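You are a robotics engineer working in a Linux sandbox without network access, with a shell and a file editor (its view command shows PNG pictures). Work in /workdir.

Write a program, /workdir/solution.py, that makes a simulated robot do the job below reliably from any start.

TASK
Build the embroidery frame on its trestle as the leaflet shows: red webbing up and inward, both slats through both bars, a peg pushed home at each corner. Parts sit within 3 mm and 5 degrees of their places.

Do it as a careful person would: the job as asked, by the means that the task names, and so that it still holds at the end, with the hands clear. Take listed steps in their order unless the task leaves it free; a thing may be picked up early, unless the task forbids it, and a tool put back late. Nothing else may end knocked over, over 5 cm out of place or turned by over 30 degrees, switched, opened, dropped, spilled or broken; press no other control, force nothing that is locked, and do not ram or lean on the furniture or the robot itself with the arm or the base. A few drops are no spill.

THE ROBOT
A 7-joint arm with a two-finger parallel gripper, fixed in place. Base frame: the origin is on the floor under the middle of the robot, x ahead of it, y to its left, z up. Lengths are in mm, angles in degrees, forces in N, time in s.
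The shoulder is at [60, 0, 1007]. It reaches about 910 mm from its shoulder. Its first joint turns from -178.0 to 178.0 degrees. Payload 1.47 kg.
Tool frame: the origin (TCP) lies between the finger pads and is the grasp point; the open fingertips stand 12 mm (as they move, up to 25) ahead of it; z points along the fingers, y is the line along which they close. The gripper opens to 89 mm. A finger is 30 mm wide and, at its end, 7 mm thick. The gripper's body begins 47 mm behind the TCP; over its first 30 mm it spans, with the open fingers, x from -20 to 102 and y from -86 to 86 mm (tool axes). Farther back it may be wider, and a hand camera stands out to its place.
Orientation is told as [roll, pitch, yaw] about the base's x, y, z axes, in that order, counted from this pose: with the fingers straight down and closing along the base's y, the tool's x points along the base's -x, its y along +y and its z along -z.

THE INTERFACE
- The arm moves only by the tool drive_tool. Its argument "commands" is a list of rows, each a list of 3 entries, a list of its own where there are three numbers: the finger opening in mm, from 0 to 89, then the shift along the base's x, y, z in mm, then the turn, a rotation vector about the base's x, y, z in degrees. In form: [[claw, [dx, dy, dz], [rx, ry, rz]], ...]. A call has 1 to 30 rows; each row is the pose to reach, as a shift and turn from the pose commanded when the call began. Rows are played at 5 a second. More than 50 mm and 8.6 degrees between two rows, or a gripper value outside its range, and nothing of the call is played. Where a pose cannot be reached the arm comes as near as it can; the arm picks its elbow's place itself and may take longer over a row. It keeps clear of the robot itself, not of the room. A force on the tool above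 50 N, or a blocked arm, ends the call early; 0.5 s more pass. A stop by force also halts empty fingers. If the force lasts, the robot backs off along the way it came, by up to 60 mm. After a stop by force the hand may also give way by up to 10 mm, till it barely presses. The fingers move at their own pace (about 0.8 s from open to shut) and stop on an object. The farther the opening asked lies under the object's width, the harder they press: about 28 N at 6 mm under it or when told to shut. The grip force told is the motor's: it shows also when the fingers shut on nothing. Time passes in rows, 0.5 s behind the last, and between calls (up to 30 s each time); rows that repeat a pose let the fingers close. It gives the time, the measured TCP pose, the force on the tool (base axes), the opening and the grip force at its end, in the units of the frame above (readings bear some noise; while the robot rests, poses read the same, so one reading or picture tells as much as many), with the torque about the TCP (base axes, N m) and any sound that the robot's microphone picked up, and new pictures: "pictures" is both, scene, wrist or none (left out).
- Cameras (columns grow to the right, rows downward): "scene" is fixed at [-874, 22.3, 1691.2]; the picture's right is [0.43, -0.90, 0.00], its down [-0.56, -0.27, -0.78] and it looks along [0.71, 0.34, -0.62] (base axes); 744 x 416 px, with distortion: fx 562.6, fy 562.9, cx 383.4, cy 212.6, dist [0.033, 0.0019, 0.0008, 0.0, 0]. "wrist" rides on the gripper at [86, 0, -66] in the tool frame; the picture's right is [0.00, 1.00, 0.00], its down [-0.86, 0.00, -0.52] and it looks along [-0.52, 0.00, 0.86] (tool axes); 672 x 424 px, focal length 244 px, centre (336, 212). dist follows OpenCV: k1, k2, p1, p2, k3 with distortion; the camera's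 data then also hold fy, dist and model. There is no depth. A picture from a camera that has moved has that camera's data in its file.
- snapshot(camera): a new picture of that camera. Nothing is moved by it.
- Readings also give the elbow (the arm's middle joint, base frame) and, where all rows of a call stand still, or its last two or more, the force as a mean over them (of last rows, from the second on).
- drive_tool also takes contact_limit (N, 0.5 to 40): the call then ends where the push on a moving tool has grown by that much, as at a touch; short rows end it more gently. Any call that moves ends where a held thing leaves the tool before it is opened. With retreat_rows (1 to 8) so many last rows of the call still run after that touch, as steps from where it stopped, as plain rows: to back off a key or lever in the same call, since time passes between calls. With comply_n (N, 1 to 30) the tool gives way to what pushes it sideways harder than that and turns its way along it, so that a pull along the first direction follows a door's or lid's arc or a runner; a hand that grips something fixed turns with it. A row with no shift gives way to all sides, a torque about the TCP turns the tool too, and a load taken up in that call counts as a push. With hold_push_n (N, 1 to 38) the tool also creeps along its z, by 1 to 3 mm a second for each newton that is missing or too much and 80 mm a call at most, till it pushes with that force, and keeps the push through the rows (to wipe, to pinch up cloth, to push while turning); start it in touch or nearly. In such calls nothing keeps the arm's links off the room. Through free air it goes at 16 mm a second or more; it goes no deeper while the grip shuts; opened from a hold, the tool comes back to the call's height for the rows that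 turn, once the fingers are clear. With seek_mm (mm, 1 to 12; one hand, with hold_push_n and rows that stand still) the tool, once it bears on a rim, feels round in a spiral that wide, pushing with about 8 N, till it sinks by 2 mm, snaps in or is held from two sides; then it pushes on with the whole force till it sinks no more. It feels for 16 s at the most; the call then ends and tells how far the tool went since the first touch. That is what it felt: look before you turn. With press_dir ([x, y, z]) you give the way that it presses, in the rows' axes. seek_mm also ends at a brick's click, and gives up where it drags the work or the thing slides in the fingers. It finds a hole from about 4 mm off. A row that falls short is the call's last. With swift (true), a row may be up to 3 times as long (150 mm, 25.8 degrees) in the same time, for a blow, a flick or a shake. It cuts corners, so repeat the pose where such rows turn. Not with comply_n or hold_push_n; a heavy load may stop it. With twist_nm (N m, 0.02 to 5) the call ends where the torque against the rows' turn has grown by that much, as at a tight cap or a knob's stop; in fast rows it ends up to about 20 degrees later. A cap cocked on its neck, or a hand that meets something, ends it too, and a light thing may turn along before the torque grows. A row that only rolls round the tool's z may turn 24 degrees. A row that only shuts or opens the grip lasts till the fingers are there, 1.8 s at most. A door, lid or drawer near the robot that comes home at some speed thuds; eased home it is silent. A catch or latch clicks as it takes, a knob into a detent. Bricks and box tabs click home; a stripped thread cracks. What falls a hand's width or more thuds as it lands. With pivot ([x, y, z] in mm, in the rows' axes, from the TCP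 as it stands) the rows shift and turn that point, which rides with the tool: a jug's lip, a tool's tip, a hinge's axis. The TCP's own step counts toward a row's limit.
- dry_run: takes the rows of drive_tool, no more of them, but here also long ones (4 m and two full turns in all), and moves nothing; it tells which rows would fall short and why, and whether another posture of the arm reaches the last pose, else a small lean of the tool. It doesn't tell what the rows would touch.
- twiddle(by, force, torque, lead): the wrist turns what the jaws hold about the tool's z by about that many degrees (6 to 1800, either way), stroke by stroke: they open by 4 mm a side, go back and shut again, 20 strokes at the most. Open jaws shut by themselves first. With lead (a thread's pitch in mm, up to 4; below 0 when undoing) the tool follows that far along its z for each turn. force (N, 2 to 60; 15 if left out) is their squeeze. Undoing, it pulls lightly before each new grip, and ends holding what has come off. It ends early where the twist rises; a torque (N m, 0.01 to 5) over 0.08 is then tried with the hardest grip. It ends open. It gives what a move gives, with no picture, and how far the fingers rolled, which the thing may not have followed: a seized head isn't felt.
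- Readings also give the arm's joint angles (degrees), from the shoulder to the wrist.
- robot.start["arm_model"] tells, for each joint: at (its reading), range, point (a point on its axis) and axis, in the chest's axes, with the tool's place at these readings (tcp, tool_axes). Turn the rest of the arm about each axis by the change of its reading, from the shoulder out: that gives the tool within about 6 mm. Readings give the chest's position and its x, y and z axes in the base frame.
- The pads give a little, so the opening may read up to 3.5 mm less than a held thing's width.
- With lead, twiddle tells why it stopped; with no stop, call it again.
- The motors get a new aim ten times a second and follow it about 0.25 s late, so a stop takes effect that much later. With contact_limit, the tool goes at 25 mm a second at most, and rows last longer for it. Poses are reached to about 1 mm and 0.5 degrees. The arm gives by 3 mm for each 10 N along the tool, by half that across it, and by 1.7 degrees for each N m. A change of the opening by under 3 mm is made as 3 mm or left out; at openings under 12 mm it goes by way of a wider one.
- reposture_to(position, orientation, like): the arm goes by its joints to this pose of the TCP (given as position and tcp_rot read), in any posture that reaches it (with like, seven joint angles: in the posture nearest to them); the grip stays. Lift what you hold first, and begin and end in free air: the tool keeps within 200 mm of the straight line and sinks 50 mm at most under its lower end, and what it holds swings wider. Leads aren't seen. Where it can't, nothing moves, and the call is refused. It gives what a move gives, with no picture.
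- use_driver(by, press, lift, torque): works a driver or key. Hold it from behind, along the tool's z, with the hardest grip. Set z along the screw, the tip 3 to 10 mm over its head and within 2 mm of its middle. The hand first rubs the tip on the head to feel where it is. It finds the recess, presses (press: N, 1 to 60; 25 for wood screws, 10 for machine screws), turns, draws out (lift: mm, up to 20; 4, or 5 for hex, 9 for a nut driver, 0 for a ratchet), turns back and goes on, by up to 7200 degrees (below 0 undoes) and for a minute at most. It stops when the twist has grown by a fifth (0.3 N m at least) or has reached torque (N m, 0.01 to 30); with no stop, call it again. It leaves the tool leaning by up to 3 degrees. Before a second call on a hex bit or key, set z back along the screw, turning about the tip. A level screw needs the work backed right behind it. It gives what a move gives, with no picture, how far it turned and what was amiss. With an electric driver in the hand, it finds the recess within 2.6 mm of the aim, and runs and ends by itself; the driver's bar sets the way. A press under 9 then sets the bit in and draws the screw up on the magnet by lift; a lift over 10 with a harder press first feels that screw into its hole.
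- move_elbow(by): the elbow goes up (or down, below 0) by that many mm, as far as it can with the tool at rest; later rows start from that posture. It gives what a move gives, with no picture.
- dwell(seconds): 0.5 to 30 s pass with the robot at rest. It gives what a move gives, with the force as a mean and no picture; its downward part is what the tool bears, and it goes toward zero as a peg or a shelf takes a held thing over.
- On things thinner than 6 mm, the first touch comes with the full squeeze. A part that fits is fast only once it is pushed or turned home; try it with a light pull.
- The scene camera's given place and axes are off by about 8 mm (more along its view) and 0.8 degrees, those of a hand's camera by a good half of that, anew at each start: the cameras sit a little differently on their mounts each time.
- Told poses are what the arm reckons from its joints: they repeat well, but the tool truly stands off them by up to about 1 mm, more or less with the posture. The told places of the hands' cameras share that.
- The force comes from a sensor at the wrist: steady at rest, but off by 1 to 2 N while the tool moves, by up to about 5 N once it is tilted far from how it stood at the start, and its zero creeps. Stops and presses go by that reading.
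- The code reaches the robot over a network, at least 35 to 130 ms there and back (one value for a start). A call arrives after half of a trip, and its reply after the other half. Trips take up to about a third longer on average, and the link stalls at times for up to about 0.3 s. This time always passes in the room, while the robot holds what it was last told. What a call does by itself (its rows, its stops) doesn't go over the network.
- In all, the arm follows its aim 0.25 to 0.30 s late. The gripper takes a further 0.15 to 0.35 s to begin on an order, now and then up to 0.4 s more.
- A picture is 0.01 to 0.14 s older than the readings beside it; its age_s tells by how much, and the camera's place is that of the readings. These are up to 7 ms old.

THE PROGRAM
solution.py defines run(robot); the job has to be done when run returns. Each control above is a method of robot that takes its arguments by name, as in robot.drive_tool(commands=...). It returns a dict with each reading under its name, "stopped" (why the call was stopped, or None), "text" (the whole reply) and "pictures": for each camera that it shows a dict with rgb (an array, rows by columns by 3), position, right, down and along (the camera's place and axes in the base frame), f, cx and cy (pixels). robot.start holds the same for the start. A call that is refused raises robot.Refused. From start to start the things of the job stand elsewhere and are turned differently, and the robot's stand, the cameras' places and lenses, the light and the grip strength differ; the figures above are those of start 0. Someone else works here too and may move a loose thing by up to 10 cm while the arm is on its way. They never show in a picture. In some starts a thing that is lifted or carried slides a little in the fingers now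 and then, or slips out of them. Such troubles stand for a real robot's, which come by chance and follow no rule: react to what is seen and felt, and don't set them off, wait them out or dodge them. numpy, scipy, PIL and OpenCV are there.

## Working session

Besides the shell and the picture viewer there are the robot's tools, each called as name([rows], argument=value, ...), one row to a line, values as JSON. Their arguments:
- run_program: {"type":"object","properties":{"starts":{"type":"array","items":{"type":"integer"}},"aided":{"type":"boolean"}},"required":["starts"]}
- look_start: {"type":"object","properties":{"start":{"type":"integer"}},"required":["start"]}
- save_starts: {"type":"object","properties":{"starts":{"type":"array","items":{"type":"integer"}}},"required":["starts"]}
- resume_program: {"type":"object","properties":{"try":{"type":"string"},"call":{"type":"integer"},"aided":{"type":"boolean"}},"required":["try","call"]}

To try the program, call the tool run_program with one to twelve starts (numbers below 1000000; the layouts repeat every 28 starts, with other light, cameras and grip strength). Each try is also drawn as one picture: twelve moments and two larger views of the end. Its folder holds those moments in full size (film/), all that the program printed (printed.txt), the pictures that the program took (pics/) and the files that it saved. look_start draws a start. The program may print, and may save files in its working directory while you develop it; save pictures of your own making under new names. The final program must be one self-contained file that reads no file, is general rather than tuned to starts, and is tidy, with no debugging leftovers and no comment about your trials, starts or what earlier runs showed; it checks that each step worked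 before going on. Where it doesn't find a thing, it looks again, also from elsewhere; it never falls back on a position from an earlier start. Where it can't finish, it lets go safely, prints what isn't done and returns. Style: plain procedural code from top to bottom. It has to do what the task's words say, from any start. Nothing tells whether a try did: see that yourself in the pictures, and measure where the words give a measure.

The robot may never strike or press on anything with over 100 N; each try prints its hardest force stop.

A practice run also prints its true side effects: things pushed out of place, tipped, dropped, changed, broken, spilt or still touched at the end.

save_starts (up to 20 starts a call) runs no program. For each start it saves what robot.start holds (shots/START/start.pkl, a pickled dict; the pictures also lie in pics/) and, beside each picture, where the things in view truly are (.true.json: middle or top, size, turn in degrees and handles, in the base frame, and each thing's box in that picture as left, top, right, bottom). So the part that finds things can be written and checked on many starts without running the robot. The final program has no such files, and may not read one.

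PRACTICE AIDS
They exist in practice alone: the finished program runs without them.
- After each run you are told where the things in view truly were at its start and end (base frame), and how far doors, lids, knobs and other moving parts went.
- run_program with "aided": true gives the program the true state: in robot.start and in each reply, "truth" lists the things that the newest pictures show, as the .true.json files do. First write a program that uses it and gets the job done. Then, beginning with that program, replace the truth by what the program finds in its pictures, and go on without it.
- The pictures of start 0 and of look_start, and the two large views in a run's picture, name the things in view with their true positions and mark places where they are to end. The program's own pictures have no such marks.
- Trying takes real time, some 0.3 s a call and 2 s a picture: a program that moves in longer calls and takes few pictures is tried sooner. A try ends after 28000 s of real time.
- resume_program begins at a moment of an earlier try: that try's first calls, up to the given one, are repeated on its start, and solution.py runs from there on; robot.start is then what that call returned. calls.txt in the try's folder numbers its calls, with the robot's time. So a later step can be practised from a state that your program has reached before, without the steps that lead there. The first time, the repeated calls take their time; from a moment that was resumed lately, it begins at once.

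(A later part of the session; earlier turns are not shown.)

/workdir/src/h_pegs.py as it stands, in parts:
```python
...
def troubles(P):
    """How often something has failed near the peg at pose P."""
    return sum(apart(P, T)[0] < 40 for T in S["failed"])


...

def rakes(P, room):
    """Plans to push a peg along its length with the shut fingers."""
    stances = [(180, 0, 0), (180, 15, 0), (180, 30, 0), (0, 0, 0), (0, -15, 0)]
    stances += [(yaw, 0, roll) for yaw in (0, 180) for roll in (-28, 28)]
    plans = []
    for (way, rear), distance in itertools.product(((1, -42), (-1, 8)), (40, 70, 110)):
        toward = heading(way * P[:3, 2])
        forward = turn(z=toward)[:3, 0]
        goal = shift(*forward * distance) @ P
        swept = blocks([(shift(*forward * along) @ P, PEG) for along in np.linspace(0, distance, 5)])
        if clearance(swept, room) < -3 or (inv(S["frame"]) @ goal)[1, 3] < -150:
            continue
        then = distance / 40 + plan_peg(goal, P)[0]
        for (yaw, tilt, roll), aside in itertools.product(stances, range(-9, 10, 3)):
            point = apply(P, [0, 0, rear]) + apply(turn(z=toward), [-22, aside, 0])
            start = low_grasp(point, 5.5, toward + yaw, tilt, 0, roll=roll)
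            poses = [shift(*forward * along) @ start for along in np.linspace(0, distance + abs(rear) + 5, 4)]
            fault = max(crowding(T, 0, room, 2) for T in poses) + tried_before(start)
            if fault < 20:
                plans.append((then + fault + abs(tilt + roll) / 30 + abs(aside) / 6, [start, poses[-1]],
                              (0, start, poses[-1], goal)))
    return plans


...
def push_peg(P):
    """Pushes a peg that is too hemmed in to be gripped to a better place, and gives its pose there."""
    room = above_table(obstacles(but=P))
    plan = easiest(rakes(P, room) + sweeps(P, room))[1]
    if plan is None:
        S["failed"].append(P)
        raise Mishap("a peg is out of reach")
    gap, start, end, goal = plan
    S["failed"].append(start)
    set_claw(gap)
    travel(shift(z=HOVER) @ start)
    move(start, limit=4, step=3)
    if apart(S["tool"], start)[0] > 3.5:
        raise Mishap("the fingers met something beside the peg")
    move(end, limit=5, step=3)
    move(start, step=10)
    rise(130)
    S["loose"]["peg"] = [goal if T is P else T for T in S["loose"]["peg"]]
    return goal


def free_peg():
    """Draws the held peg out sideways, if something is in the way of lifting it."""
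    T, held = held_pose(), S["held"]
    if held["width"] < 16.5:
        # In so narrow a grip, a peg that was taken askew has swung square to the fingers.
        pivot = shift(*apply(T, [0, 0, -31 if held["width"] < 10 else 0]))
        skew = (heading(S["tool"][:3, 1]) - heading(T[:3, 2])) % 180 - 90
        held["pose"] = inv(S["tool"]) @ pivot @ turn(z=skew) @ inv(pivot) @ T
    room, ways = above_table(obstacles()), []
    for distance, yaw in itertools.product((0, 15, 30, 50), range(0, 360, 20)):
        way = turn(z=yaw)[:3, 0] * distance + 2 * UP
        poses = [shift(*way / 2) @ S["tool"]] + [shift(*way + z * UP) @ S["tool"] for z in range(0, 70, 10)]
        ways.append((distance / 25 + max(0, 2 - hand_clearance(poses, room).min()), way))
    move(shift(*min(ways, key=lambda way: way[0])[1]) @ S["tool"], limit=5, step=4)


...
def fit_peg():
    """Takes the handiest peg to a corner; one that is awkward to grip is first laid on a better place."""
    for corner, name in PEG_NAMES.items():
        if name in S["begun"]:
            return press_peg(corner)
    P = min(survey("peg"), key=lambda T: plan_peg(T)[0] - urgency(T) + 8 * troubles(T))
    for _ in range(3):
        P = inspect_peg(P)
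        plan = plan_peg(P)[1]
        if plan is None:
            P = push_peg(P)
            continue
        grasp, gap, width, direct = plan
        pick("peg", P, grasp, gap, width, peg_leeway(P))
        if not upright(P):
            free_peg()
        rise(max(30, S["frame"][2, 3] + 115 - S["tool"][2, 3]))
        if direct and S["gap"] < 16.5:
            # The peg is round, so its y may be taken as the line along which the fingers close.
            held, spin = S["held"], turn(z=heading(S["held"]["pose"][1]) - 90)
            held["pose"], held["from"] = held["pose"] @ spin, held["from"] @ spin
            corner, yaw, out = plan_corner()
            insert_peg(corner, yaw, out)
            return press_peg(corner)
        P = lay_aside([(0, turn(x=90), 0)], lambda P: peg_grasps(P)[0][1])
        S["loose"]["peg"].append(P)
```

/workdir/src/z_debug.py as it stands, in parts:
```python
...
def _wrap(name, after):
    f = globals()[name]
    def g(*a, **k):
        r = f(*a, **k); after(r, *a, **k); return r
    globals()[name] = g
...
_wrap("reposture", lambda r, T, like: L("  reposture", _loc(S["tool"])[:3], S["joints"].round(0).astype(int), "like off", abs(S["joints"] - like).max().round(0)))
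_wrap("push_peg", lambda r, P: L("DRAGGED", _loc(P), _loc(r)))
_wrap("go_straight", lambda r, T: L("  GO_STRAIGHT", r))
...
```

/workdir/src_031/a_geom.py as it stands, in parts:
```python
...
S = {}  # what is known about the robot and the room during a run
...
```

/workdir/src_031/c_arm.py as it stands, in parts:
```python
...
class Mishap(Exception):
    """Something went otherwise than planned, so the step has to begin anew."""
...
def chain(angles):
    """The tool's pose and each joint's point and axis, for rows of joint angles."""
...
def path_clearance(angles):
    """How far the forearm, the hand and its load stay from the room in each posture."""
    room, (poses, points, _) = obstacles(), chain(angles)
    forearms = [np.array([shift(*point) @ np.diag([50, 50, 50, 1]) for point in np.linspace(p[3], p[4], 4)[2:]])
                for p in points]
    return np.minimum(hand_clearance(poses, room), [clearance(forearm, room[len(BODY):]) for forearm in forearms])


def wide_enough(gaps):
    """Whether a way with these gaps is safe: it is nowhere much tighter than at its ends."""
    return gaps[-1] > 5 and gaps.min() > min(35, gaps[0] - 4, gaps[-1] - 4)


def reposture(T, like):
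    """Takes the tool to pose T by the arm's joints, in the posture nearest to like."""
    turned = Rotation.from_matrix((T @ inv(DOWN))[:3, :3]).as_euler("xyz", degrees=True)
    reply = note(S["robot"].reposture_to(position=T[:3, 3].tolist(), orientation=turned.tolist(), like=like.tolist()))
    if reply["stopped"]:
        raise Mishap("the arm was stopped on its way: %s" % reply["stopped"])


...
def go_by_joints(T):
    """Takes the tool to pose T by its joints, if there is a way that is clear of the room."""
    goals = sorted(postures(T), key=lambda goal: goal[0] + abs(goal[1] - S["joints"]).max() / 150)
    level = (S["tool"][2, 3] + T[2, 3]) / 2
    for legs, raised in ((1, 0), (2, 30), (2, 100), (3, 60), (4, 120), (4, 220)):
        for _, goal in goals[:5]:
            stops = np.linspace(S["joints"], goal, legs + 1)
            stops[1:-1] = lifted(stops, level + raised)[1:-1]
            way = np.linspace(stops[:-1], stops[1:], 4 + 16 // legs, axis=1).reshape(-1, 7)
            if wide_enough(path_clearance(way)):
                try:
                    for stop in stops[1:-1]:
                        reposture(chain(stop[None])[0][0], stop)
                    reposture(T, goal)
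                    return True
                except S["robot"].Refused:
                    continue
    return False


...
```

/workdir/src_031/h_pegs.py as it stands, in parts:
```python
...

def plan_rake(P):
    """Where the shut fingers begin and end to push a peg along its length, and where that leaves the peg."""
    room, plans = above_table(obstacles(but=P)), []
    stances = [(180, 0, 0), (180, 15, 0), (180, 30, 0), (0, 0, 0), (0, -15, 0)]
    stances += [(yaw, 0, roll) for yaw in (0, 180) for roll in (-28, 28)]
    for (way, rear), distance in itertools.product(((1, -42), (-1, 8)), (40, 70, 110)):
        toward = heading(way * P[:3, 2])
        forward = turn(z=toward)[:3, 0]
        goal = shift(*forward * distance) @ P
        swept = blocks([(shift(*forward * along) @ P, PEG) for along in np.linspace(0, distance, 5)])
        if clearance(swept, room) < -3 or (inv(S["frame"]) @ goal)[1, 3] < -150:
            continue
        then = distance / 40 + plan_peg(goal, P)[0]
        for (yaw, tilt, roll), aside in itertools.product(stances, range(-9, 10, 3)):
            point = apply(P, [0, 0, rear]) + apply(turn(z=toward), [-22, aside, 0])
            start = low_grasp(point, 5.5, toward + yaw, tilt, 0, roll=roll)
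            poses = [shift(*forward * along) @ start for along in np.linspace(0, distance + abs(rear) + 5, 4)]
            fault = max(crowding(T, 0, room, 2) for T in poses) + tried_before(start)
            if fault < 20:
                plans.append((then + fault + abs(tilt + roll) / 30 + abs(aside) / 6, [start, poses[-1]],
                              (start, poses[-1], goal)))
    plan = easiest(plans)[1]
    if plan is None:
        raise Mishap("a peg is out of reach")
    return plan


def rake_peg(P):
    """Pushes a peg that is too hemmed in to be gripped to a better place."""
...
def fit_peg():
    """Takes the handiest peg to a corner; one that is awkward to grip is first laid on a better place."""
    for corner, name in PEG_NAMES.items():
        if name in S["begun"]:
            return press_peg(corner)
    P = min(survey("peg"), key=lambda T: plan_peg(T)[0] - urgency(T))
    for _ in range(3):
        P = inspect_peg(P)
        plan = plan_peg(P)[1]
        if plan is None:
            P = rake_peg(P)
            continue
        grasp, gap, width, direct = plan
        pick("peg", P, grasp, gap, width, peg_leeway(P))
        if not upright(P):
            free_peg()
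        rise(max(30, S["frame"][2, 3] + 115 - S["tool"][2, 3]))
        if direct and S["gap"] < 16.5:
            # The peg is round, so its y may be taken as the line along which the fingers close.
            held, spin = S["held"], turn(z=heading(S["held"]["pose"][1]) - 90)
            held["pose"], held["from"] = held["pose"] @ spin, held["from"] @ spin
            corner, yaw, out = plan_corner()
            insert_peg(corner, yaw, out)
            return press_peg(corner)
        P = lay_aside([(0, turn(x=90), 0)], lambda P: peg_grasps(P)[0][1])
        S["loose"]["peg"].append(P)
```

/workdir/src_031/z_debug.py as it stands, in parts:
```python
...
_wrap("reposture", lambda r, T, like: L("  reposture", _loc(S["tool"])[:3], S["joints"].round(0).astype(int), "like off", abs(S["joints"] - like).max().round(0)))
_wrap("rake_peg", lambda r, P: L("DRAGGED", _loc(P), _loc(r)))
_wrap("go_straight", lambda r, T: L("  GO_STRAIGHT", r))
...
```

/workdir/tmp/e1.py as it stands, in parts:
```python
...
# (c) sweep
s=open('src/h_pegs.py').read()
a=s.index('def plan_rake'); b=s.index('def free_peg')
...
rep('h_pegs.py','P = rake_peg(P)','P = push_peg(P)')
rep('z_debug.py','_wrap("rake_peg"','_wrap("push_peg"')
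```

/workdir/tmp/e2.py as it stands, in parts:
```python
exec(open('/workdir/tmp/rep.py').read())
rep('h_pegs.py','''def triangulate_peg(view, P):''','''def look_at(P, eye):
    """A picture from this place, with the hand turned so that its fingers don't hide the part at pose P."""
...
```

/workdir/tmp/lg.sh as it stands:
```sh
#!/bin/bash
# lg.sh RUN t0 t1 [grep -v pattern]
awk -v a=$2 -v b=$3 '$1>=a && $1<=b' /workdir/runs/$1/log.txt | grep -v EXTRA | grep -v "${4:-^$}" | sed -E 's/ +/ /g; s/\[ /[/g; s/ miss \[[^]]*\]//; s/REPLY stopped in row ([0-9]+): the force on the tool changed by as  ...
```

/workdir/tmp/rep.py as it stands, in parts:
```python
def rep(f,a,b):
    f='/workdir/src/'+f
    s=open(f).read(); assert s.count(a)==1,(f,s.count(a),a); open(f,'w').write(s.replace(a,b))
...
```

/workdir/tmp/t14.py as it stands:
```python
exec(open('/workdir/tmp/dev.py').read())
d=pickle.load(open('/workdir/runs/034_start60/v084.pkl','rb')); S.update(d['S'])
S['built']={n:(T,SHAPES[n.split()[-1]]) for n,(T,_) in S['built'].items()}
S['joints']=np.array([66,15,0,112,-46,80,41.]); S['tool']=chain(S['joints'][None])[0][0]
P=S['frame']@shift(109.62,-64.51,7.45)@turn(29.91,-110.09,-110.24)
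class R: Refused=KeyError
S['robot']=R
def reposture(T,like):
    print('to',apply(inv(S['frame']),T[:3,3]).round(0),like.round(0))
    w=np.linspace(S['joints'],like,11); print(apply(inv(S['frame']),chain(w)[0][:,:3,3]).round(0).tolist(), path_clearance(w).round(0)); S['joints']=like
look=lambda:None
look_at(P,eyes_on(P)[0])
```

```bash
cd /workdir && cp -r src src_034_sweep && cat > tmp/e3.py <<'E'
exec(open('/workdir/tmp/rep.py').read())
old=open('src_031/h_pegs.py').read(); s=open('src/h_pegs.py').read()
keep=old[old.index('def plan_rake'):old.index('def free_peg')]
s=s[:s.index('def rakes')]+keep+s[s.index('def free_peg'):]
open('src/h_pegs.py','w').write(s)
rep('h_pegs.py','P = push_peg(P)','P = rake_peg(P)')
rep('z_debug.py','_wrap("push_peg"','_wrap("rake_peg"')
rep('h_pegs.py','''    if plan is None:
        raise Mishap("a peg is out of reach")
''','''    if plan is None:
        S["failed"].append(P)
        raise Mishap("a peg is out of reach")
''')
rep('c_arm.py','''def reposture(T, like):''','''def nearly_straight(angles):
    """Whether the tool keeps near a straight line through these postures; else the arm picks a way of its own."""
    points = chain(angles)[0][:, :3, 3]
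    line = np.linspace(points[0], points[-1], len(points))
    return np.linalg.norm(points - line, axis=1).max() < 160 and points[:, 2].min() > line[:, 2].min() - 42


def reposture(T, like):''')
rep('c_arm.py','''            way = np.linspace(stops[:-1], stops[1:], 4 + 16 // legs, axis=1).reshape(-1, 7)
            if wide_enough(path_clearance(way)):
''','''            ways = np.linspace(stops[:-1], stops[1:], 4 + 16 // legs, axis=1)
            if all(map(nearly_straight, ways)) and wide_enough(path_clearance(np.vstack(ways))):
''')
E
python3 tmp/e3.py && python3 tmp/t14.py
diff <(cat src_031/[a-y]*.py) <(cat src/[a-y]*.py) | grep -c '^[<>]'; sed -n '/^def go_by_joints/,/^def go_straight/p' src/c_arm.py
```

```text
to [123. -58. 193.] [ 41.   4.  -1. 119.   4.  55. -30.]
[[87.0, -69.0, 195.0], [92.0, -76.0, 186.0], [95.0, -81.0, 179.0], [97.0, -84.0, 174.0], [99.0, -85.0, 171.0], [100.0, -85.0, 170.0], [102.0, -82.0, 171.0], [105.0, -78.0, 173.0], [109.0, -72.0, 178.0], [115.0, -66.0, 185.0], [123.0, -58.0, 193.0]] [ 85.  77.  74.  76.  79.  83.  87.  93. 102. 109. 119.]
to [ 296. -103.  117.] [  15.    6.   -1.  136.   54.   32. -101.]
[[123.0, -58.0, 193.0], [133.0, -58.0, 184.0], [144.0, -58.0, 176.0], [158.0, -59.0, 168.0], [173.0, -60.0, 161.0], [190.0, -62.0, 154.0], [209.0, -66.0, 148.0], [230.0, -71.0, 140.0], [251.0, -79.0, 133.0], [274.0, -89.0, 125.0], [296.0, -103.0, 117.0]] [119. 111. 104.  97.  91.  86.  84.  81.  87.  76.  69.]
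77
def go_by_joints(T):
    """Takes the tool to pose T by its joints, if there is a way that is clear of the room."""
    goals = sorted(postures(T), key=lambda goal: goal[0] + abs(goal[1] - S["joints"]).max() / 150)
    level = (S["tool"][2, 3] + T[2, 3]) / 2
    for legs, raised in ((1, 0), (2, 30), (2, 100), (3, 60), (4, 120), (4, 220)):
        for _, goal in goals[:5]:
            stops = np.linspace(S["joints"], goal, legs + 1)
            stops[1:-1] = lifted(stops, level + raised)[1:-1]
            ways = np.linspace(stops[:-1], stops[1:], 4 + 16 // legs, axis=1)
            if all(map(nearly_straight, ways)) and wide_enough(path_clearance(np.vstack(ways))):
                try:
                    for stop in stops[1:-1]:
                        reposture(chain(stop[None])[0][0], stop)
                    reposture(T, goal)
                    return True
                except S["robot"].Refused:
                    continue
    return False


def go_straight(T):
```

```bash
cd /workdir && python3 - <<'E'
exec(open('/workdir/tmp/rep.py').read())
rep('c_arm.py','((1, 0), (2, 30), (2, 100), (3, 60), (4, 120), (4, 220))','((1, 0), (2, 30), (3, 30), (3, 80), (4, 120), (4, 220))')
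E
echo '{"88": [[141,-105,205]], "63": [[140,100,170]]}' > tmp/pre.json && ./mk.sh
```

```text
1813 solution.py
```

run_program(starts=[69,77,84,70,75,88,63], aided=true)

```text
start 69: the program ran to its end; ended at 638 s after 366 calls; force stops 0; side effects: none; picture: runs/035_start69/film.png
truly, at the start (base frame, mm): frame bar middle [218.0, 576.0, 755.0], turned -1.0 degrees; frame slat middle [-289.0, 509.0, 755.0], turned 84.0 degrees; frame bar middle [277.0, 558.0, 755.0], turned -2.0 degrees; frame slat middle [-226.0, 502.0, 755.0], turned 84.0 degrees; corner peg middle [333.0, 438.0, 747.0], turned 21.0 degrees; corner peg middle [482.0, 490.0, 747.0], turned -64.0 degrees; corner peg middle [380.0, 508.0, 770.0], turned 0.0 degrees; corner peg middle [363.0, 648.0, 747.0], turned -128.0 degrees; corner peg block middle [380.0, 486.0, 755.0], turned 0.0 degrees
truly, at the end (base frame, mm): frame bar middle [-106.0, 486.0, 789.0], turned 0.0 degrees; frame slat middle [-1.0, 586.0, 787.0], turned 0.0 degrees; frame bar middle [105.0, 486.0, 789.0], turned -180.0 degrees; frame slat middle [0.0, 386.0, 787.0], turned -180.0 degrees; corner peg middle [-111.0, 586.0, 793.0], turned -91.0 degrees; corner peg middle [109.0, 586.0, 793.0], turned 137.0 degrees; corner peg middle [-110.0, 386.0, 793.0], turned -15.0 degrees; slat rest middle [-257.0, 505.0, 746.0], turned -6.0 degrees; leaflet middle [-103.0, 830.0, 873.0], turned 15.0 degrees; corner peg block middle [380.0, 486.0, 755.0], turned 0.0 degrees
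Trying again: the bar is no longer where it was
The frame is built.
calls 341 looks 84 cpu 61 ['79']

start 77: the program ran to its end; ended at 597 s after 324 calls; force stops 0; side effects: none; picture: runs/035_start77/film.png
truly, at the start (base frame, mm): frame bar middle [476.0, 312.0, 755.0], turned 142.0 degrees; frame slat middle [92.0, 684.0, 755.0], turned 70.0 degrees; frame bar middle [548.0, 280.0, 755.0], turned -45.0 degrees; frame slat middle [152.0, 663.0, 755.0], turned 70.0 degrees; corner peg middle [538.0, 120.0, 747.0], turned -115.0 degrees; corner peg middle [695.0, 183.0, 747.0], turned 129.0 degrees; corner peg middle [626.0, 251.0, 770.0], turned -51.0 degrees; corner peg middle [743.0, 358.0, 747.0], turned 84.0 degrees; slat rest middle [122.0, 674.0, 746.0], turned -20.0 degrees
truly, at the end (base frame, mm): frame bar middle [418.0, 411.0, 789.0], turned 135.0 degrees; frame slat middle [414.0, 557.0, 787.0], turned 135.0 degrees; frame bar middle [269.0, 560.0, 789.0], turned -45.0 degrees; frame slat middle [273.0, 415.0, 787.0], turned -45.0 degrees; corner peg middle [336.0, 634.0, 793.0], turned -152.0 degrees; corner peg middle [351.0, 338.0, 793.0], turned 36.0 degrees; corner peg middle [492.0, 478.0, 793.0], turned 129.0 degrees; corner peg middle [196.0, 493.0, 793.0], turned 15.0 degrees; slat rest middle [122.0, 674.0, 746.0], turned -20.0 degrees; leaflet middle [588.0, 680.0, 873.0], turned -31.0 degrees; corner peg block middle [608.0, 237.0, 755.0], turned -51.0 degrees
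The frame is built.
calls 325 looks 79 cpu 64 []

start 84: the program ran to its end; ended at 1017 s after 574 calls; force stops 0; side effects: none; picture: runs/035_start84/film.png
truly, at the start (base frame, mm): frame bar middle [187.0, 530.0, 755.0], turned 4.0 degrees; frame slat middle [-263.0, 532.0, 755.0], turned 67.0 degrees; frame bar middle [290.0, 628.0, 755.0], turned -1.0 degrees; frame slat middle [-204.0, 506.0, 755.0], turned 67.0 degrees; corner peg middle [430.0, 416.0, 747.0], turned -147.0 degrees; corner peg middle [347.0, 453.0, 747.0], turned 6.0 degrees; corner peg middle [392.0, 664.0, 747.0], turned -79.0 degrees; corner peg middle [334.0, 502.0, 747.0], turned 138.0 degrees; corner peg block middle [380.0, 536.0, 755.0], turned 0.0 degrees
truly, at the end (base frame, mm): frame bar middle [-106.0, 536.0, 789.0], turned 0.0 degrees; frame slat middle [0.0, 637.0, 787.0], turned 0.0 degrees; frame bar middle [106.0, 536.0, 789.0], turned 180.0 degrees; frame slat middle [0.0, 436.0, 787.0], turned -180.0 degrees; corner peg middle [110.0, 437.0, 793.0], turned -15.0 degrees; corner peg middle [-110.0, 636.0, 793.0], turned -92.0 degrees; corner peg middle [99.0, 588.0, 748.0], turned -19.0 degrees; slat rest middle [-233.0, 519.0, 746.0], turned -23.0 degrees; leaflet middle [5.0, 856.0, 873.0], turned 7.0 degrees
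Trying again: the near right peg isn't in its hole
Trying again: the peg has slipped out of the fingers
Trying again: a peg is out of reach
Trying again: a peg is out of reach
Trying again: a peg is out of reach
Trying again: a peg is out of reach
Trying again: a peg is out of reach
Trying again: a peg is out of reach
Trying again: a peg is out of reach
Trying again: a peg is out of reach
Trying again: a peg is out of reach
Trying again: a peg is out of reach
Trying again: a peg is out of reach
Trying again: a peg is out of reach
Not seen in place: near left peg.
calls 575 looks 157 cpu 93 ['460', '496', '645', '678', '711', '744', '777', '810', '843', '878', '912', '946', '978', '1013']

start 70: the program ran to its end; ended at 566 s after 317 calls; force stops 0; side effects: none; picture: runs/035_start70/film.png
truly, at the start (base frame, mm): frame bar middle [322.0, 531.0, 755.0], turned 0.0 degrees; frame slat middle [-208.0, 509.0, 755.0], turned 96.0 degrees; frame bar middle [380.0, 501.0, 755.0], turned -1.0 degrees; frame slat middle [-145.0, 516.0, 755.0], turned 96.0 degrees; corner peg middle [568.0, 392.0, 747.0], turned -148.0 degrees; corner peg middle [423.0, 498.0, 747.0], turned -172.0 degrees; corner peg middle [583.0, 566.0, 747.0], turned -61.0 degrees; corner peg middle [388.0, 745.0, 747.0], turned 180.0 degrees; corner peg block middle [479.0, 513.0, 755.0], turned 0.0 degrees
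truly, at the end (base frame, mm): frame bar middle [-5.0, 536.0, 789.0], turned 0.0 degrees; frame slat middle [100.0, 637.0, 787.0], turned 180.0 degrees; frame bar middle [206.0, 536.0, 789.0], turned 180.0 degrees; frame slat middle [100.0, 436.0, 787.0], turned -180.0 degrees; corner peg middle [211.0, 636.0, 793.0], turned 90.0 degrees; corner peg middle [-10.0, 636.0, 793.0], turned 30.0 degrees; corner peg middle [-10.0, 437.0, 793.0], turned -40.0 degrees; corner peg middle [210.0, 437.0, 793.0], turned -107.0 degrees; slat rest middle [-177.0, 513.0, 746.0], turned 6.0 degrees; leaflet middle [83.0, 820.0, 873.0], turned 5.0 degrees; corner peg block middle [479.0, 513.0, 755.0], turned 0.0 degrees
The frame is built.
calls 316 looks 78 cpu 41 []

start 75: the program ran to its end; ended at 632 s after 338 calls; force stops 0; side effects: none; picture: runs/035_start75/film.png
truly, at the start (base frame, mm): frame bar middle [514.0, 311.0, 755.0], turned -41.0 degrees; frame slat middle [182.0, 627.0, 755.0], turned 51.0 degrees; frame bar middle [571.0, 252.0, 755.0], turned -52.0 degrees; frame slat middle [232.0, 587.0, 755.0], turned 51.0 degrees; corner peg middle [669.0, 71.0, 747.0], turned 60.0 degrees; corner peg middle [470.0, 97.0, 747.0], turned -123.0 degrees; corner peg middle [597.0, 186.0, 747.0], turned 145.0 degrees; corner peg middle [802.0, 215.0, 747.0], turned 12.0 degrees; slat rest middle [207.0, 607.0, 746.0], turned -39.0 degrees
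truly, at the end (base frame, mm): frame bar middle [304.0, 525.0, 789.0], turned -45.0 degrees; frame slat middle [449.0, 521.0, 787.0], turned 135.0 degrees; frame bar middle [454.0, 376.0, 789.0], turned 135.0 degrees; frame slat middle [309.0, 380.0, 787.0], turned 135.0 degrees; corner peg middle [371.0, 599.0, 793.0], turned 60.0 degrees; corner peg middle [528.0, 443.0, 793.0], turned -45.0 degrees; corner peg middle [231.0, 458.0, 793.0], turned 0.0 degrees; corner peg middle [386.0, 302.0, 793.0], turned -57.0 degrees; slat rest middle [207.0, 607.0, 746.0], turned -39.0 degrees; leaflet middle [657.0, 636.0, 873.0], turned -33.0 degrees; corner peg block middle [648.0, 181.0, 755.0], turned -45.0 degrees
The frame is built.
calls 336 looks 81 cpu 69 []

start 88: the program ran to its end; ended at 706 s after 368 calls; force stops 0; side effects: none; picture: runs/035_start88/film.png
truly, at the start (base frame, mm): frame bar middle [551.0, 337.0, 755.0], turned -56.0 degrees; frame slat middle [162.0, 636.0, 755.0], turned 62.0 degrees; frame bar middle [584.0, 245.0, 755.0], turned -45.0 degrees; frame slat middle [219.0, 606.0, 755.0], turned 62.0 degrees; corner peg middle [699.0, 50.0, 747.0], turned 53.0 degrees; corner peg middle [593.0, 185.0, 747.0], turned 135.0 degrees; corner peg middle [707.0, 170.0, 747.0], turned 119.0 degrees; corner peg middle [762.0, 306.0, 747.0], turned -153.0 degrees; corner peg block middle [653.0, 172.0, 755.0], turned -41.0 degrees
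truly, at the end (base frame, mm): frame bar middle [454.0, 376.0, 789.0], turned 135.0 degrees; frame slat middle [450.0, 521.0, 787.0], turned -45.0 degrees; frame bar middle [305.0, 525.0, 789.0], turned -45.0 degrees; frame slat middle [309.0, 379.0, 787.0], turned 135.0 degrees; corner peg middle [527.0, 444.0, 793.0], turned -148.0 degrees; corner peg middle [387.0, 302.0, 793.0], turned -90.0 degrees; corner peg middle [232.0, 457.0, 793.0], turned 90.0 degrees; corner peg middle [372.0, 599.0, 793.0], turned 151.0 degrees; slat rest middle [191.0, 621.0, 746.0], turned -28.0 degrees; leaflet middle [517.0, 734.0, 873.0], turned -44.0 degrees; corner peg block middle [654.0, 171.0, 755.0], turned -41.0 degrees
The frame is built.
calls 367 looks 87 cpu 80 []

start 63: the program ran to its end; ended at 858 s after 481 calls; force stops 0; side effects: none; picture: runs/035_start63/film.png
truly, at the start (base frame, mm): frame bar middle [323.0, 462.0, 755.0], turned 1.0 degrees; frame slat middle [-232.0, 463.0, 755.0], turned 114.0 degrees; frame bar middle [387.0, 433.0, 755.0], turned 1.0 degrees; frame slat middle [-173.0, 489.0, 755.0], turned 114.0 degrees; corner peg middle [578.0, 291.0, 747.0], turned 84.0 degrees; corner peg middle [464.0, 460.0, 770.0], turned 7.0 degrees; corner peg middle [539.0, 383.0, 747.0], turned 15.0 degrees; corner peg middle [586.0, 412.0, 747.0], turned -15.0 degrees; slat rest middle [-203.0, 476.0, 746.0], turned 24.0 degrees; leaflet middle [20.0, 791.0, 873.0], turned -1.0 degrees
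truly, at the end (base frame, mm): frame bar middle [-5.0, 436.0, 789.0], turned 0.0 degrees; frame slat middle [100.0, 536.0, 787.0], turned -180.0 degrees; frame bar middle [206.0, 436.0, 789.0], turned -180.0 degrees; frame slat middle [101.0, 337.0, 787.0], turned 0.0 degrees; corner peg middle [210.0, 337.0, 793.0], turned -89.0 degrees; corner peg middle [210.0, 536.0, 793.0], turned 63.0 degrees; corner peg middle [-10.0, 537.0, 793.0], turned -44.0 degrees; corner peg middle [200.0, 543.0, 748.0], turned 76.0 degrees; leaflet middle [20.0, 791.0, 873.0], turned -1.0 degrees; slat rest middle [-203.0, 476.0, 746.0], turned 24.0 degrees
Trying again: the peg has slipped out of the fingers
Trying again: the peg is no longer where it was
Trying again: a peg is out of reach
Trying again: a peg is out of reach
Trying again: a peg is out of reach
Trying again: a peg is out of reach
Trying again: a peg is out of reach
Trying again: a peg is out of reach
Trying again: a peg is out of reach
Trying again: a peg is out of reach
Trying again: a peg is out of reach
Trying again: a peg is out of reach
Trying again: the peg is no longer where it was
Not seen in place: near left peg.
calls 482 looks 141 cpu 60 ['57', '516', '544', '575', '606', '642', '679', '709', '739', '767', '796', '826', '855']
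```

```bash
cd /workdir && W=190 tmp/lg.sh 035_start84 405 530 | grep -vE "plan_peg|easiest|out_of_place|fit (trestle|slat|block)|find_parts" | cut -c1-175 | head -90
```

```text
 405 look 61 tool [320.97 -49.66 112.07 4.3 -9.61 47.85] gap 21.5
 405 fit peg [61] share 1.00 [322.84 -46.93 7.44 85.59 -32.73 -32.77] moved [-0.35 -0.01 0.08 -0.02 -0.07 -0. ]
 408 move True limit 4 [319.77 -49.43 59.77] [-0.76 0.1 -0.32] F [0.5 0.1 0.2] [36 27 27 118 -27 31 -146]
 409 look 62 tool [320.17 -49.33 60.17 4.29 -9.5 48.25] gap 21.5
 409 fit peg [62] share 0.95 [322.64 -46.89 7.41 85.39 -33.25 -33.33] moved [-0.17 -0.03 0.09 -0.06 -0.7 0. ]
 412 move True limit 4 [320.57 -49.52 27.17] [0.25 -0.09 0.1 ] F [0.3 -0.4 1.4] [38 31 24 117 -31 28 -143]
 413 claw 0 14.4 F [0.5 -0.2 0.7]
 413 PICKED peg 3
 414 move True limit 5 [320.47 -49.42 29.47] [0. 0.1 0.3] F [0.5 0.2 0.4] [38 31 24 117 -30 28 -143]
 416 move True [320.57 -49.76 114.57] [0.1 -0.3 -0.4] F [0.9 0.1 0.4] [32 21 32 116 -21 39 -150]
 418 reposture [243.66 -74.57 174.86] [43 22 19 98 13 78 -149] like off 1.0
 419 reposture [128.55 -114.53 158.64] [50 43 6 92 43 113 -147] like off 4.0
 420 move True [129.85 -115.31 119.44] [0.77 -0.42 0.01] F [0.5 0.1 0.1] [51 48 7 90 41 110 -149]
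 421 look 63 tool [129.65 -115.51 119.24 -10.88 79.55 12.5 ] gap 14.4
 421 fit peg [63] share 0.91 [109.54 -120.74 116.6 0.21 -1.37 15.26] moved [-1.03 0.26 0.86 0.29 -1.18 0. ]
 422 move True [129.36 -94.71 114.95] [-0.84 0.14 -0.19] F [0.4 0.4 -0.5] [51 52 8 84 42 111 -146]
 423 move True [130.96 -94.41 115.45] [0.51 0.44 0.42] F [0.6 0.1 0.1] [51 52 8 84 42 111 -146]
 424 look 64 tool [130.96 -94.31 115.45 -10.68 81.19 12.04] gap 14.4
 424 fit peg [64] share 0.79 [110.23 -99.5 113.78 -0.05 0.29 14.76] moved [-0.53 0.01 0.39 -0.11 0.08 -0. ]
 424 fit peg [64] share 0.72 [108.03 -100.1 111.68 -0.06 0.22 14.76] moved [1.16 -0.01 -1.13 -0.12 0.01 -0. ]
 424 fit peg [64] share 1.00 [110.41 -99.47 112.79 1.62 -11.71 14.76] moved [-0.29 -0.01 0.4 0.01 -0. -0. ]
 424 fit bar [64] share 0.67 [109.01 0.05 47.99 0.01 0.01 -179.94] moved [0.99 -0.05 -0.01 -0. 0.01 0.06]
 425 move True [130.76 -94.8 106.85] [1.03 -0.13 0.59] F [0.6 0. -0.3] [48 62 11 77 45 119 -145]
 426 move True [129.16 -94.5 105.15] [-0.41 0.33 -1.21] F [0.5 0.3 -0.2] [48 62 11 77 45 119 -145]
 428 TOUCH row 9
 428 move False limit 10 [128.66 -95.1 101.25] [-0.5 -0.61 22.1 ] F [0.6 0.3 0.9] [49 63 10 76 45 120 -146]
 429 move True [129.06 -95.1 114.45] [0.4 -0. 0.27] F [0.7 0.3 -0.3] [49 60 10 78 46 119 -145]
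 430 move True [130.15 -115.1 113.74] [-0.47 -0.36 -0.53] F [0.7 0.3 -0.1] [48 58 9 83 44 119 -147]
 431 look 65 tool [130.25 -114.9 113.84 -12.83 92.99 11.37] gap 14.4
 431 fit peg [65] share 0.61 [109.46 -120.55 115.61 -1.23 4.54 15.39] moved [-0.27 -0.22 -0.02 -0.48 4.47 0.11]
 431 fit peg [65] share 0.61 [106.98 -121.27 113.99 -1.55 4.17 15.31] moved [1.15 -0.26 -1.89 -0.83 4.14 0.02]
 431 fit peg [65] share 0.44 [109.13 -120.34 114.98 1.64 -11.38 15.33] moved [-0.4 0.07 0.43 0.25 0.35 -0.02]
 431 fit peg [65] share 0.52 [106.62 -121.14 113.32 1.55 -11.95 15.35] moved [0.53 -0.03 -1.72 0.09 -0.2 0.02]
 431 fit peg [65] share 0.58 [110.44 -120.42 116.24 -1.95 7.21 15.34] moved [0.52 -0.36 -0.26 -0.84 -4.8 0.05]
 431 fit peg [65] share 0.77 [107.54 -120.99 114.45 -2.29 10.97 15.27] moved [1.98 -0.14 -2.03 -0.67 -1.04 0.02]
 431 fit peg [65] share 0.79 [105.04 -121.82 112.46 -1.96 9.82 15.2 ] moved [-4.43 -0.24 3.8 -0.5 9.78 -0.04]
 431 fit peg [65] share 0.79 [102.9 -122.39 111.05 -1.82 8.56 15.28] moved [-2.65 -0.22 2.14 -0.52 8.52 0.02]
 431 fit peg [65] share 0.26 [109.79 -119.93 106.62 1.84 -11.61 15.34] moved [0.48 0.35 -1.16 0.42 0.1 -0.02]
 431 fit peg [65] share 0.43 [103.58 -121.89 110.78 1.49 -11.87 15.31] moved [-1.17 0.09 3.18 0.04 -0.11 -0.01]
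 431 fit peg [65] share 0.62 [107.47 -121.26 113.98 -1.53 6.01 15.25] moved [-3.05 -0.35 3.8 -0.57 -6.04 -0.02]
 431 fit peg [65] share 0.78 [104.39 -121.99 112.02 -2.02 9.69 15.25] moved [-1.78 -0.24 1.82 -0.57 -2.34 0.01]
 431 fit peg [65] share 0.52 [112.84 -119.47 118.39 -1.15 6.57 15.18] moved [2.84 -0.12 -4.22 -0.13 6.47 -0.09]
 431 fit peg [65] share 0.35 [105.97 -121.32 123.13 -0.45 0.91 15.29] moved [-0.3 -0.1 0.25 -0.18 0.77 -0. ]
 431 fit peg [65] share 0.31 [112.4 -119.28 118.5 1.49 -11.58 15.31] moved [1.81 0.19 -3.57 0.07 0.18 -0.02]
 431 fit peg [65] share 0.34 [105.17 -121.5 122.34 -0.05 -2.81 15.33] moved [-0.94 -0.06 0.67 -0.28 9.04 0. ]
 431 fit peg [65] share 0.39 [110.85 -119.97 123.31 -1.61 9.18 15.24] moved [0.58 -0.09 -0.16 -0.23 -2.9 0.03]
 431 fit peg [65] share 0.36 [106.87 -121.04 123.37 -1.74 8.8 15.26] moved [0.48 -0.07 -0.38 -0.42 -3.26 0.03]
 433 move True [134.26 -93.71 118.55] [-0.39 -0.32 -0.33] F [0.7 -0.1 -0.3] [50 54 9 82 43 113 -146]
 433 move True [134.56 -93.41 118.55] [-0.28 0.08 -0.24] F [0.7 0.2 -0.1] [50 54 9 82 43 113 -146]
 434 look 66 tool [134.56 -93.31 118.55 -10.59 83.43 12.26] gap 14.4
 434 fit peg [66] share 0.93 [109.65 -99.76 112.9 0.26 0.22 14.76] moved [-0.2 0.1 0.14 0.19 -0.01 0. ]
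 434 fit bar [66] share 0.79 [109.53 0.19 48.17 0.01 0.03 -179.86] moved [0.47 -0.19 0.17 -0.02 0.01 0.14]
 435 move True [134.96 -92.81 114.45] [0.36 0.38 0.58] F [0.5 0.1 -0.1] [50 55 9 81 42 114 -146]
 436 move True [135.16 -92.91 113.35] [0.63 0.02 -0.53] F [0.5 0.1 -0.1] [50 55 9 81 42 114 -146]
 439 TOUCH row 12
 439 move False limit 10 [135.26 -92.8 105.75] [0.1 0.09 18.4 ] F [0.6 0.2 1.1] [50 56 9 80 42 113 -146]
 440 move True [135.16 -93.21 121.15] [-0.1 -0.4 -0.55] F [0.5 -0.3 0.1] [49 54 10 82 42 114 -145]
 441 move True [134.35 -113.21 122.24] [-0.51 0.21 0.51] F [0.3 0.2 -0.2] [48 50 9 88 41 112 -148]
 442 look 67 tool [134.75 -113.41 122.34 -10.69 83.21 12.15] gap 14.4
 442 fit peg [67] share 0.82 [110.13 -119.95 116.33 0.02 -1.11 14.75] moved [0.24 -0.14 -0.27 -0.24 -1.08 0. ]
 442 fit peg [67] share 0.88 [107.9 -120.56 114.16 0.18 -2.52 14.76] moved [1.9 -0.17 -2. -0.26 -2.5 0.01]
 442 fit peg [67] share 0.79 [109.18 -120.22 115.39 0.18 -2.22 14.7 ] moved [-1.6 -0.17 0.98 -0.24 9.8 -0.03]
 442 fit peg [67] share 0.87 [107.21 -120.73 113.59 0.32 -3.72 14.69] moved [0.02 -0.16 -0.75 -0.29 8.3 -0.02]
 442 fit peg [67] share 0.85 [110.8 -119.74 116.98 -0.15 0.42 14.82] moved [1.86 -0.11 -1.27 -0.21 -11.54 0.04]
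 442 fit peg [67] share 0.82 [108.29 -120.45 114.5 0.07 -0.85 14.94] moved [3.61 -0.16 -2.97 -0.17 -12.84 0.16]
 442 fit peg [67] share 0.82 [107.55 -120.65 113.32 0.16 -2.18 14.76] moved [-3.2 -0.18 3.68 -0.24 -2.16 0.01]
 442 fit peg [67] share 0.94 [105.24 -121.26 111.3 0.31 -3.84 14.74] moved [-1.61 -0.18 2.1 -0.3 -3.81 -0. ]
 443 move True [140.86 -91.61 121.55] [0.73 0.27 -0.42] F [0.6 0.4 -0.1] [48 58 11 78 43 117 -144]
 444 move True [139.76 -92.41 121.45] [-0.5 -0.67 -0.42] F [0.6 0.2 -0.1] [48 57 11 79 43 116 -144]
 444 look 68 tool [139.76 -92.41 121.45 -11.3 87.1 12.25] gap 14.4
 444 fit peg [68] share 0.82 [109.42 -100.38 112.71 0.25 0.07 15.07] moved [-0.14 0.24 0.19 0.28 -0.04 0. ]
 444 fit peg [68] share 0.62 [106.59 -101.14 111.26 0.39 0.11 15.07] moved [0.92 0.24 -1.09 0.42 -0.02 0. ]
 444 fit peg [68] share 0.50 [111.54 -99.89 109.64 1.77 -11.81 14.97] moved [-0.01 0.14 -0.02 0.22 0.01 -0. ]
 444 fit peg [68] share 0.56 [107.21 -101.03 110.01 1.92 -11.79 14.99] moved [-0.36 0.17 0.61 0.37 0.01 -0. ]
 444 fit peg [68] share 0.28 [108.17 -100.77 115.76 -1.08 12.11 15.02] moved [-0.06 0.21 -0. 0.54 0.03 0. ]
 444 fit peg [68] share 0.17 [104.41 -101.96 115.61 -1.62 12.01 15.08] moved [-0.01 0.03 0.03 -0. -0. 0.01]
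 444 fit peg [68] share 0.65 [109.8 -100.29 105.54 0.29 0.13 15.06] moved [-0.05 0.2 0.01 0.32 0.01 -0. ]
 444 fit peg [68] share 0.66 [106.25 -101.21 105.15 0.26 0.1 15.07] moved [0.27 0.23 -0.21 0.29 -0.02 0.01]
 444 fit peg [68] share 0.41 [111.51 -99.85 102.97 1.72 -11.83 14.96] moved [-0.24 0.15 0.37 0.17 -0. 0. ]
 444 fit peg [68] share 0.58 [107.88 -100.78 102.54 1.84 -11.81 14.98] moved [-0.06 0.21 0.06 0.29 0.01 -0. ]
 444 fit peg [68] share 0.46 [108.54 -100.6 108.67 -1.18 12.02 15.04] moved [0.06 0.24 -0.07 0.43 -0.04 0.01]
 444 fit peg [68] share 0.52 [104.62 -101.63 108.6 -1.07 12.03 15.03] moved [-0.01 0.27 0.02 0.54 -0.05 0.01]
 444 fit peg [68] share 0.29 [109.27 -100.54 119.47 0.41 0.14 15.07] moved [-0.04 0.17 -0.05 0.44 0. 0. ]
 444 fit peg [68] share 0.24 [105.75 -101.43 119.02 0.39 0.12 15.07] moved [0.32 0.22 -0.32 0.42 -0.02 0. ]
 444 fit peg [68] share 0.58 [111.84 -99.9 115.92 1.95 -11.78 14.99] moved [0.41 0.09 -0.84 0.4 0.02 -0. ]
 444 fit peg [68] share 0.54 [107.33 -101.02 116.52 1.93 -11.78 14.99] moved [-0.07 0.19 0.05 0.38 0.02 -0. ]
 444 fit peg [68] share 0.07 [108.01 -101.07 122.72 -1.63 12. 15.07] moved [0. -0.01 -0.02 -0.01 -0. -0. ]
 444 fit peg [68] share 0.12 [104.16 -102.06 122.46 -1.58 11.98 15.07] moved [0.04 0.04 -0.1 0.03 -0.03 -0. ]
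 444 fit bar [68] share 0.86 [109.08 0.14 48.04 0.02 0.04 -179.8 ] moved [0.92 -0.14 0.04 -0.03 0.01 0.2 ]
 446 move True [140.96 -91.51 117.15] [-0.25 0.3 0.38] F [0.7 0. -0.1] [48 58 11 78 43 116 -144]
```

```bash
cd /workdir && ls src && wc -l src/* && cat mk.sh
```

```text
a_geom.py
b_see.py
c_arm.py
d_find.py
e_hold.py
f_bars.py
g_slats.py
h_pegs.py
y_run.py
z_debug.py
  152 src/a_geom.py
  269 src/b_see.py
  243 src/c_arm.py
  255 src/d_find.py
  137 src/e_hold.py
   87 src/f_bars.py
  161 src/g_slats.py
  307 src/h_pegs.py
   89 src/y_run.py
  113 src/z_debug.py
 1813 total
#!/bin/bash
# mk.sh [final]: builds solution.py
cd /workdir
if [ "$1" = final ]; then cat src/[a-y]_*.py > solution.py; else cat src/[a-z]_*.py > solution.py; fi
python3 -m py_compile solution.py && wc -l solution.py
```

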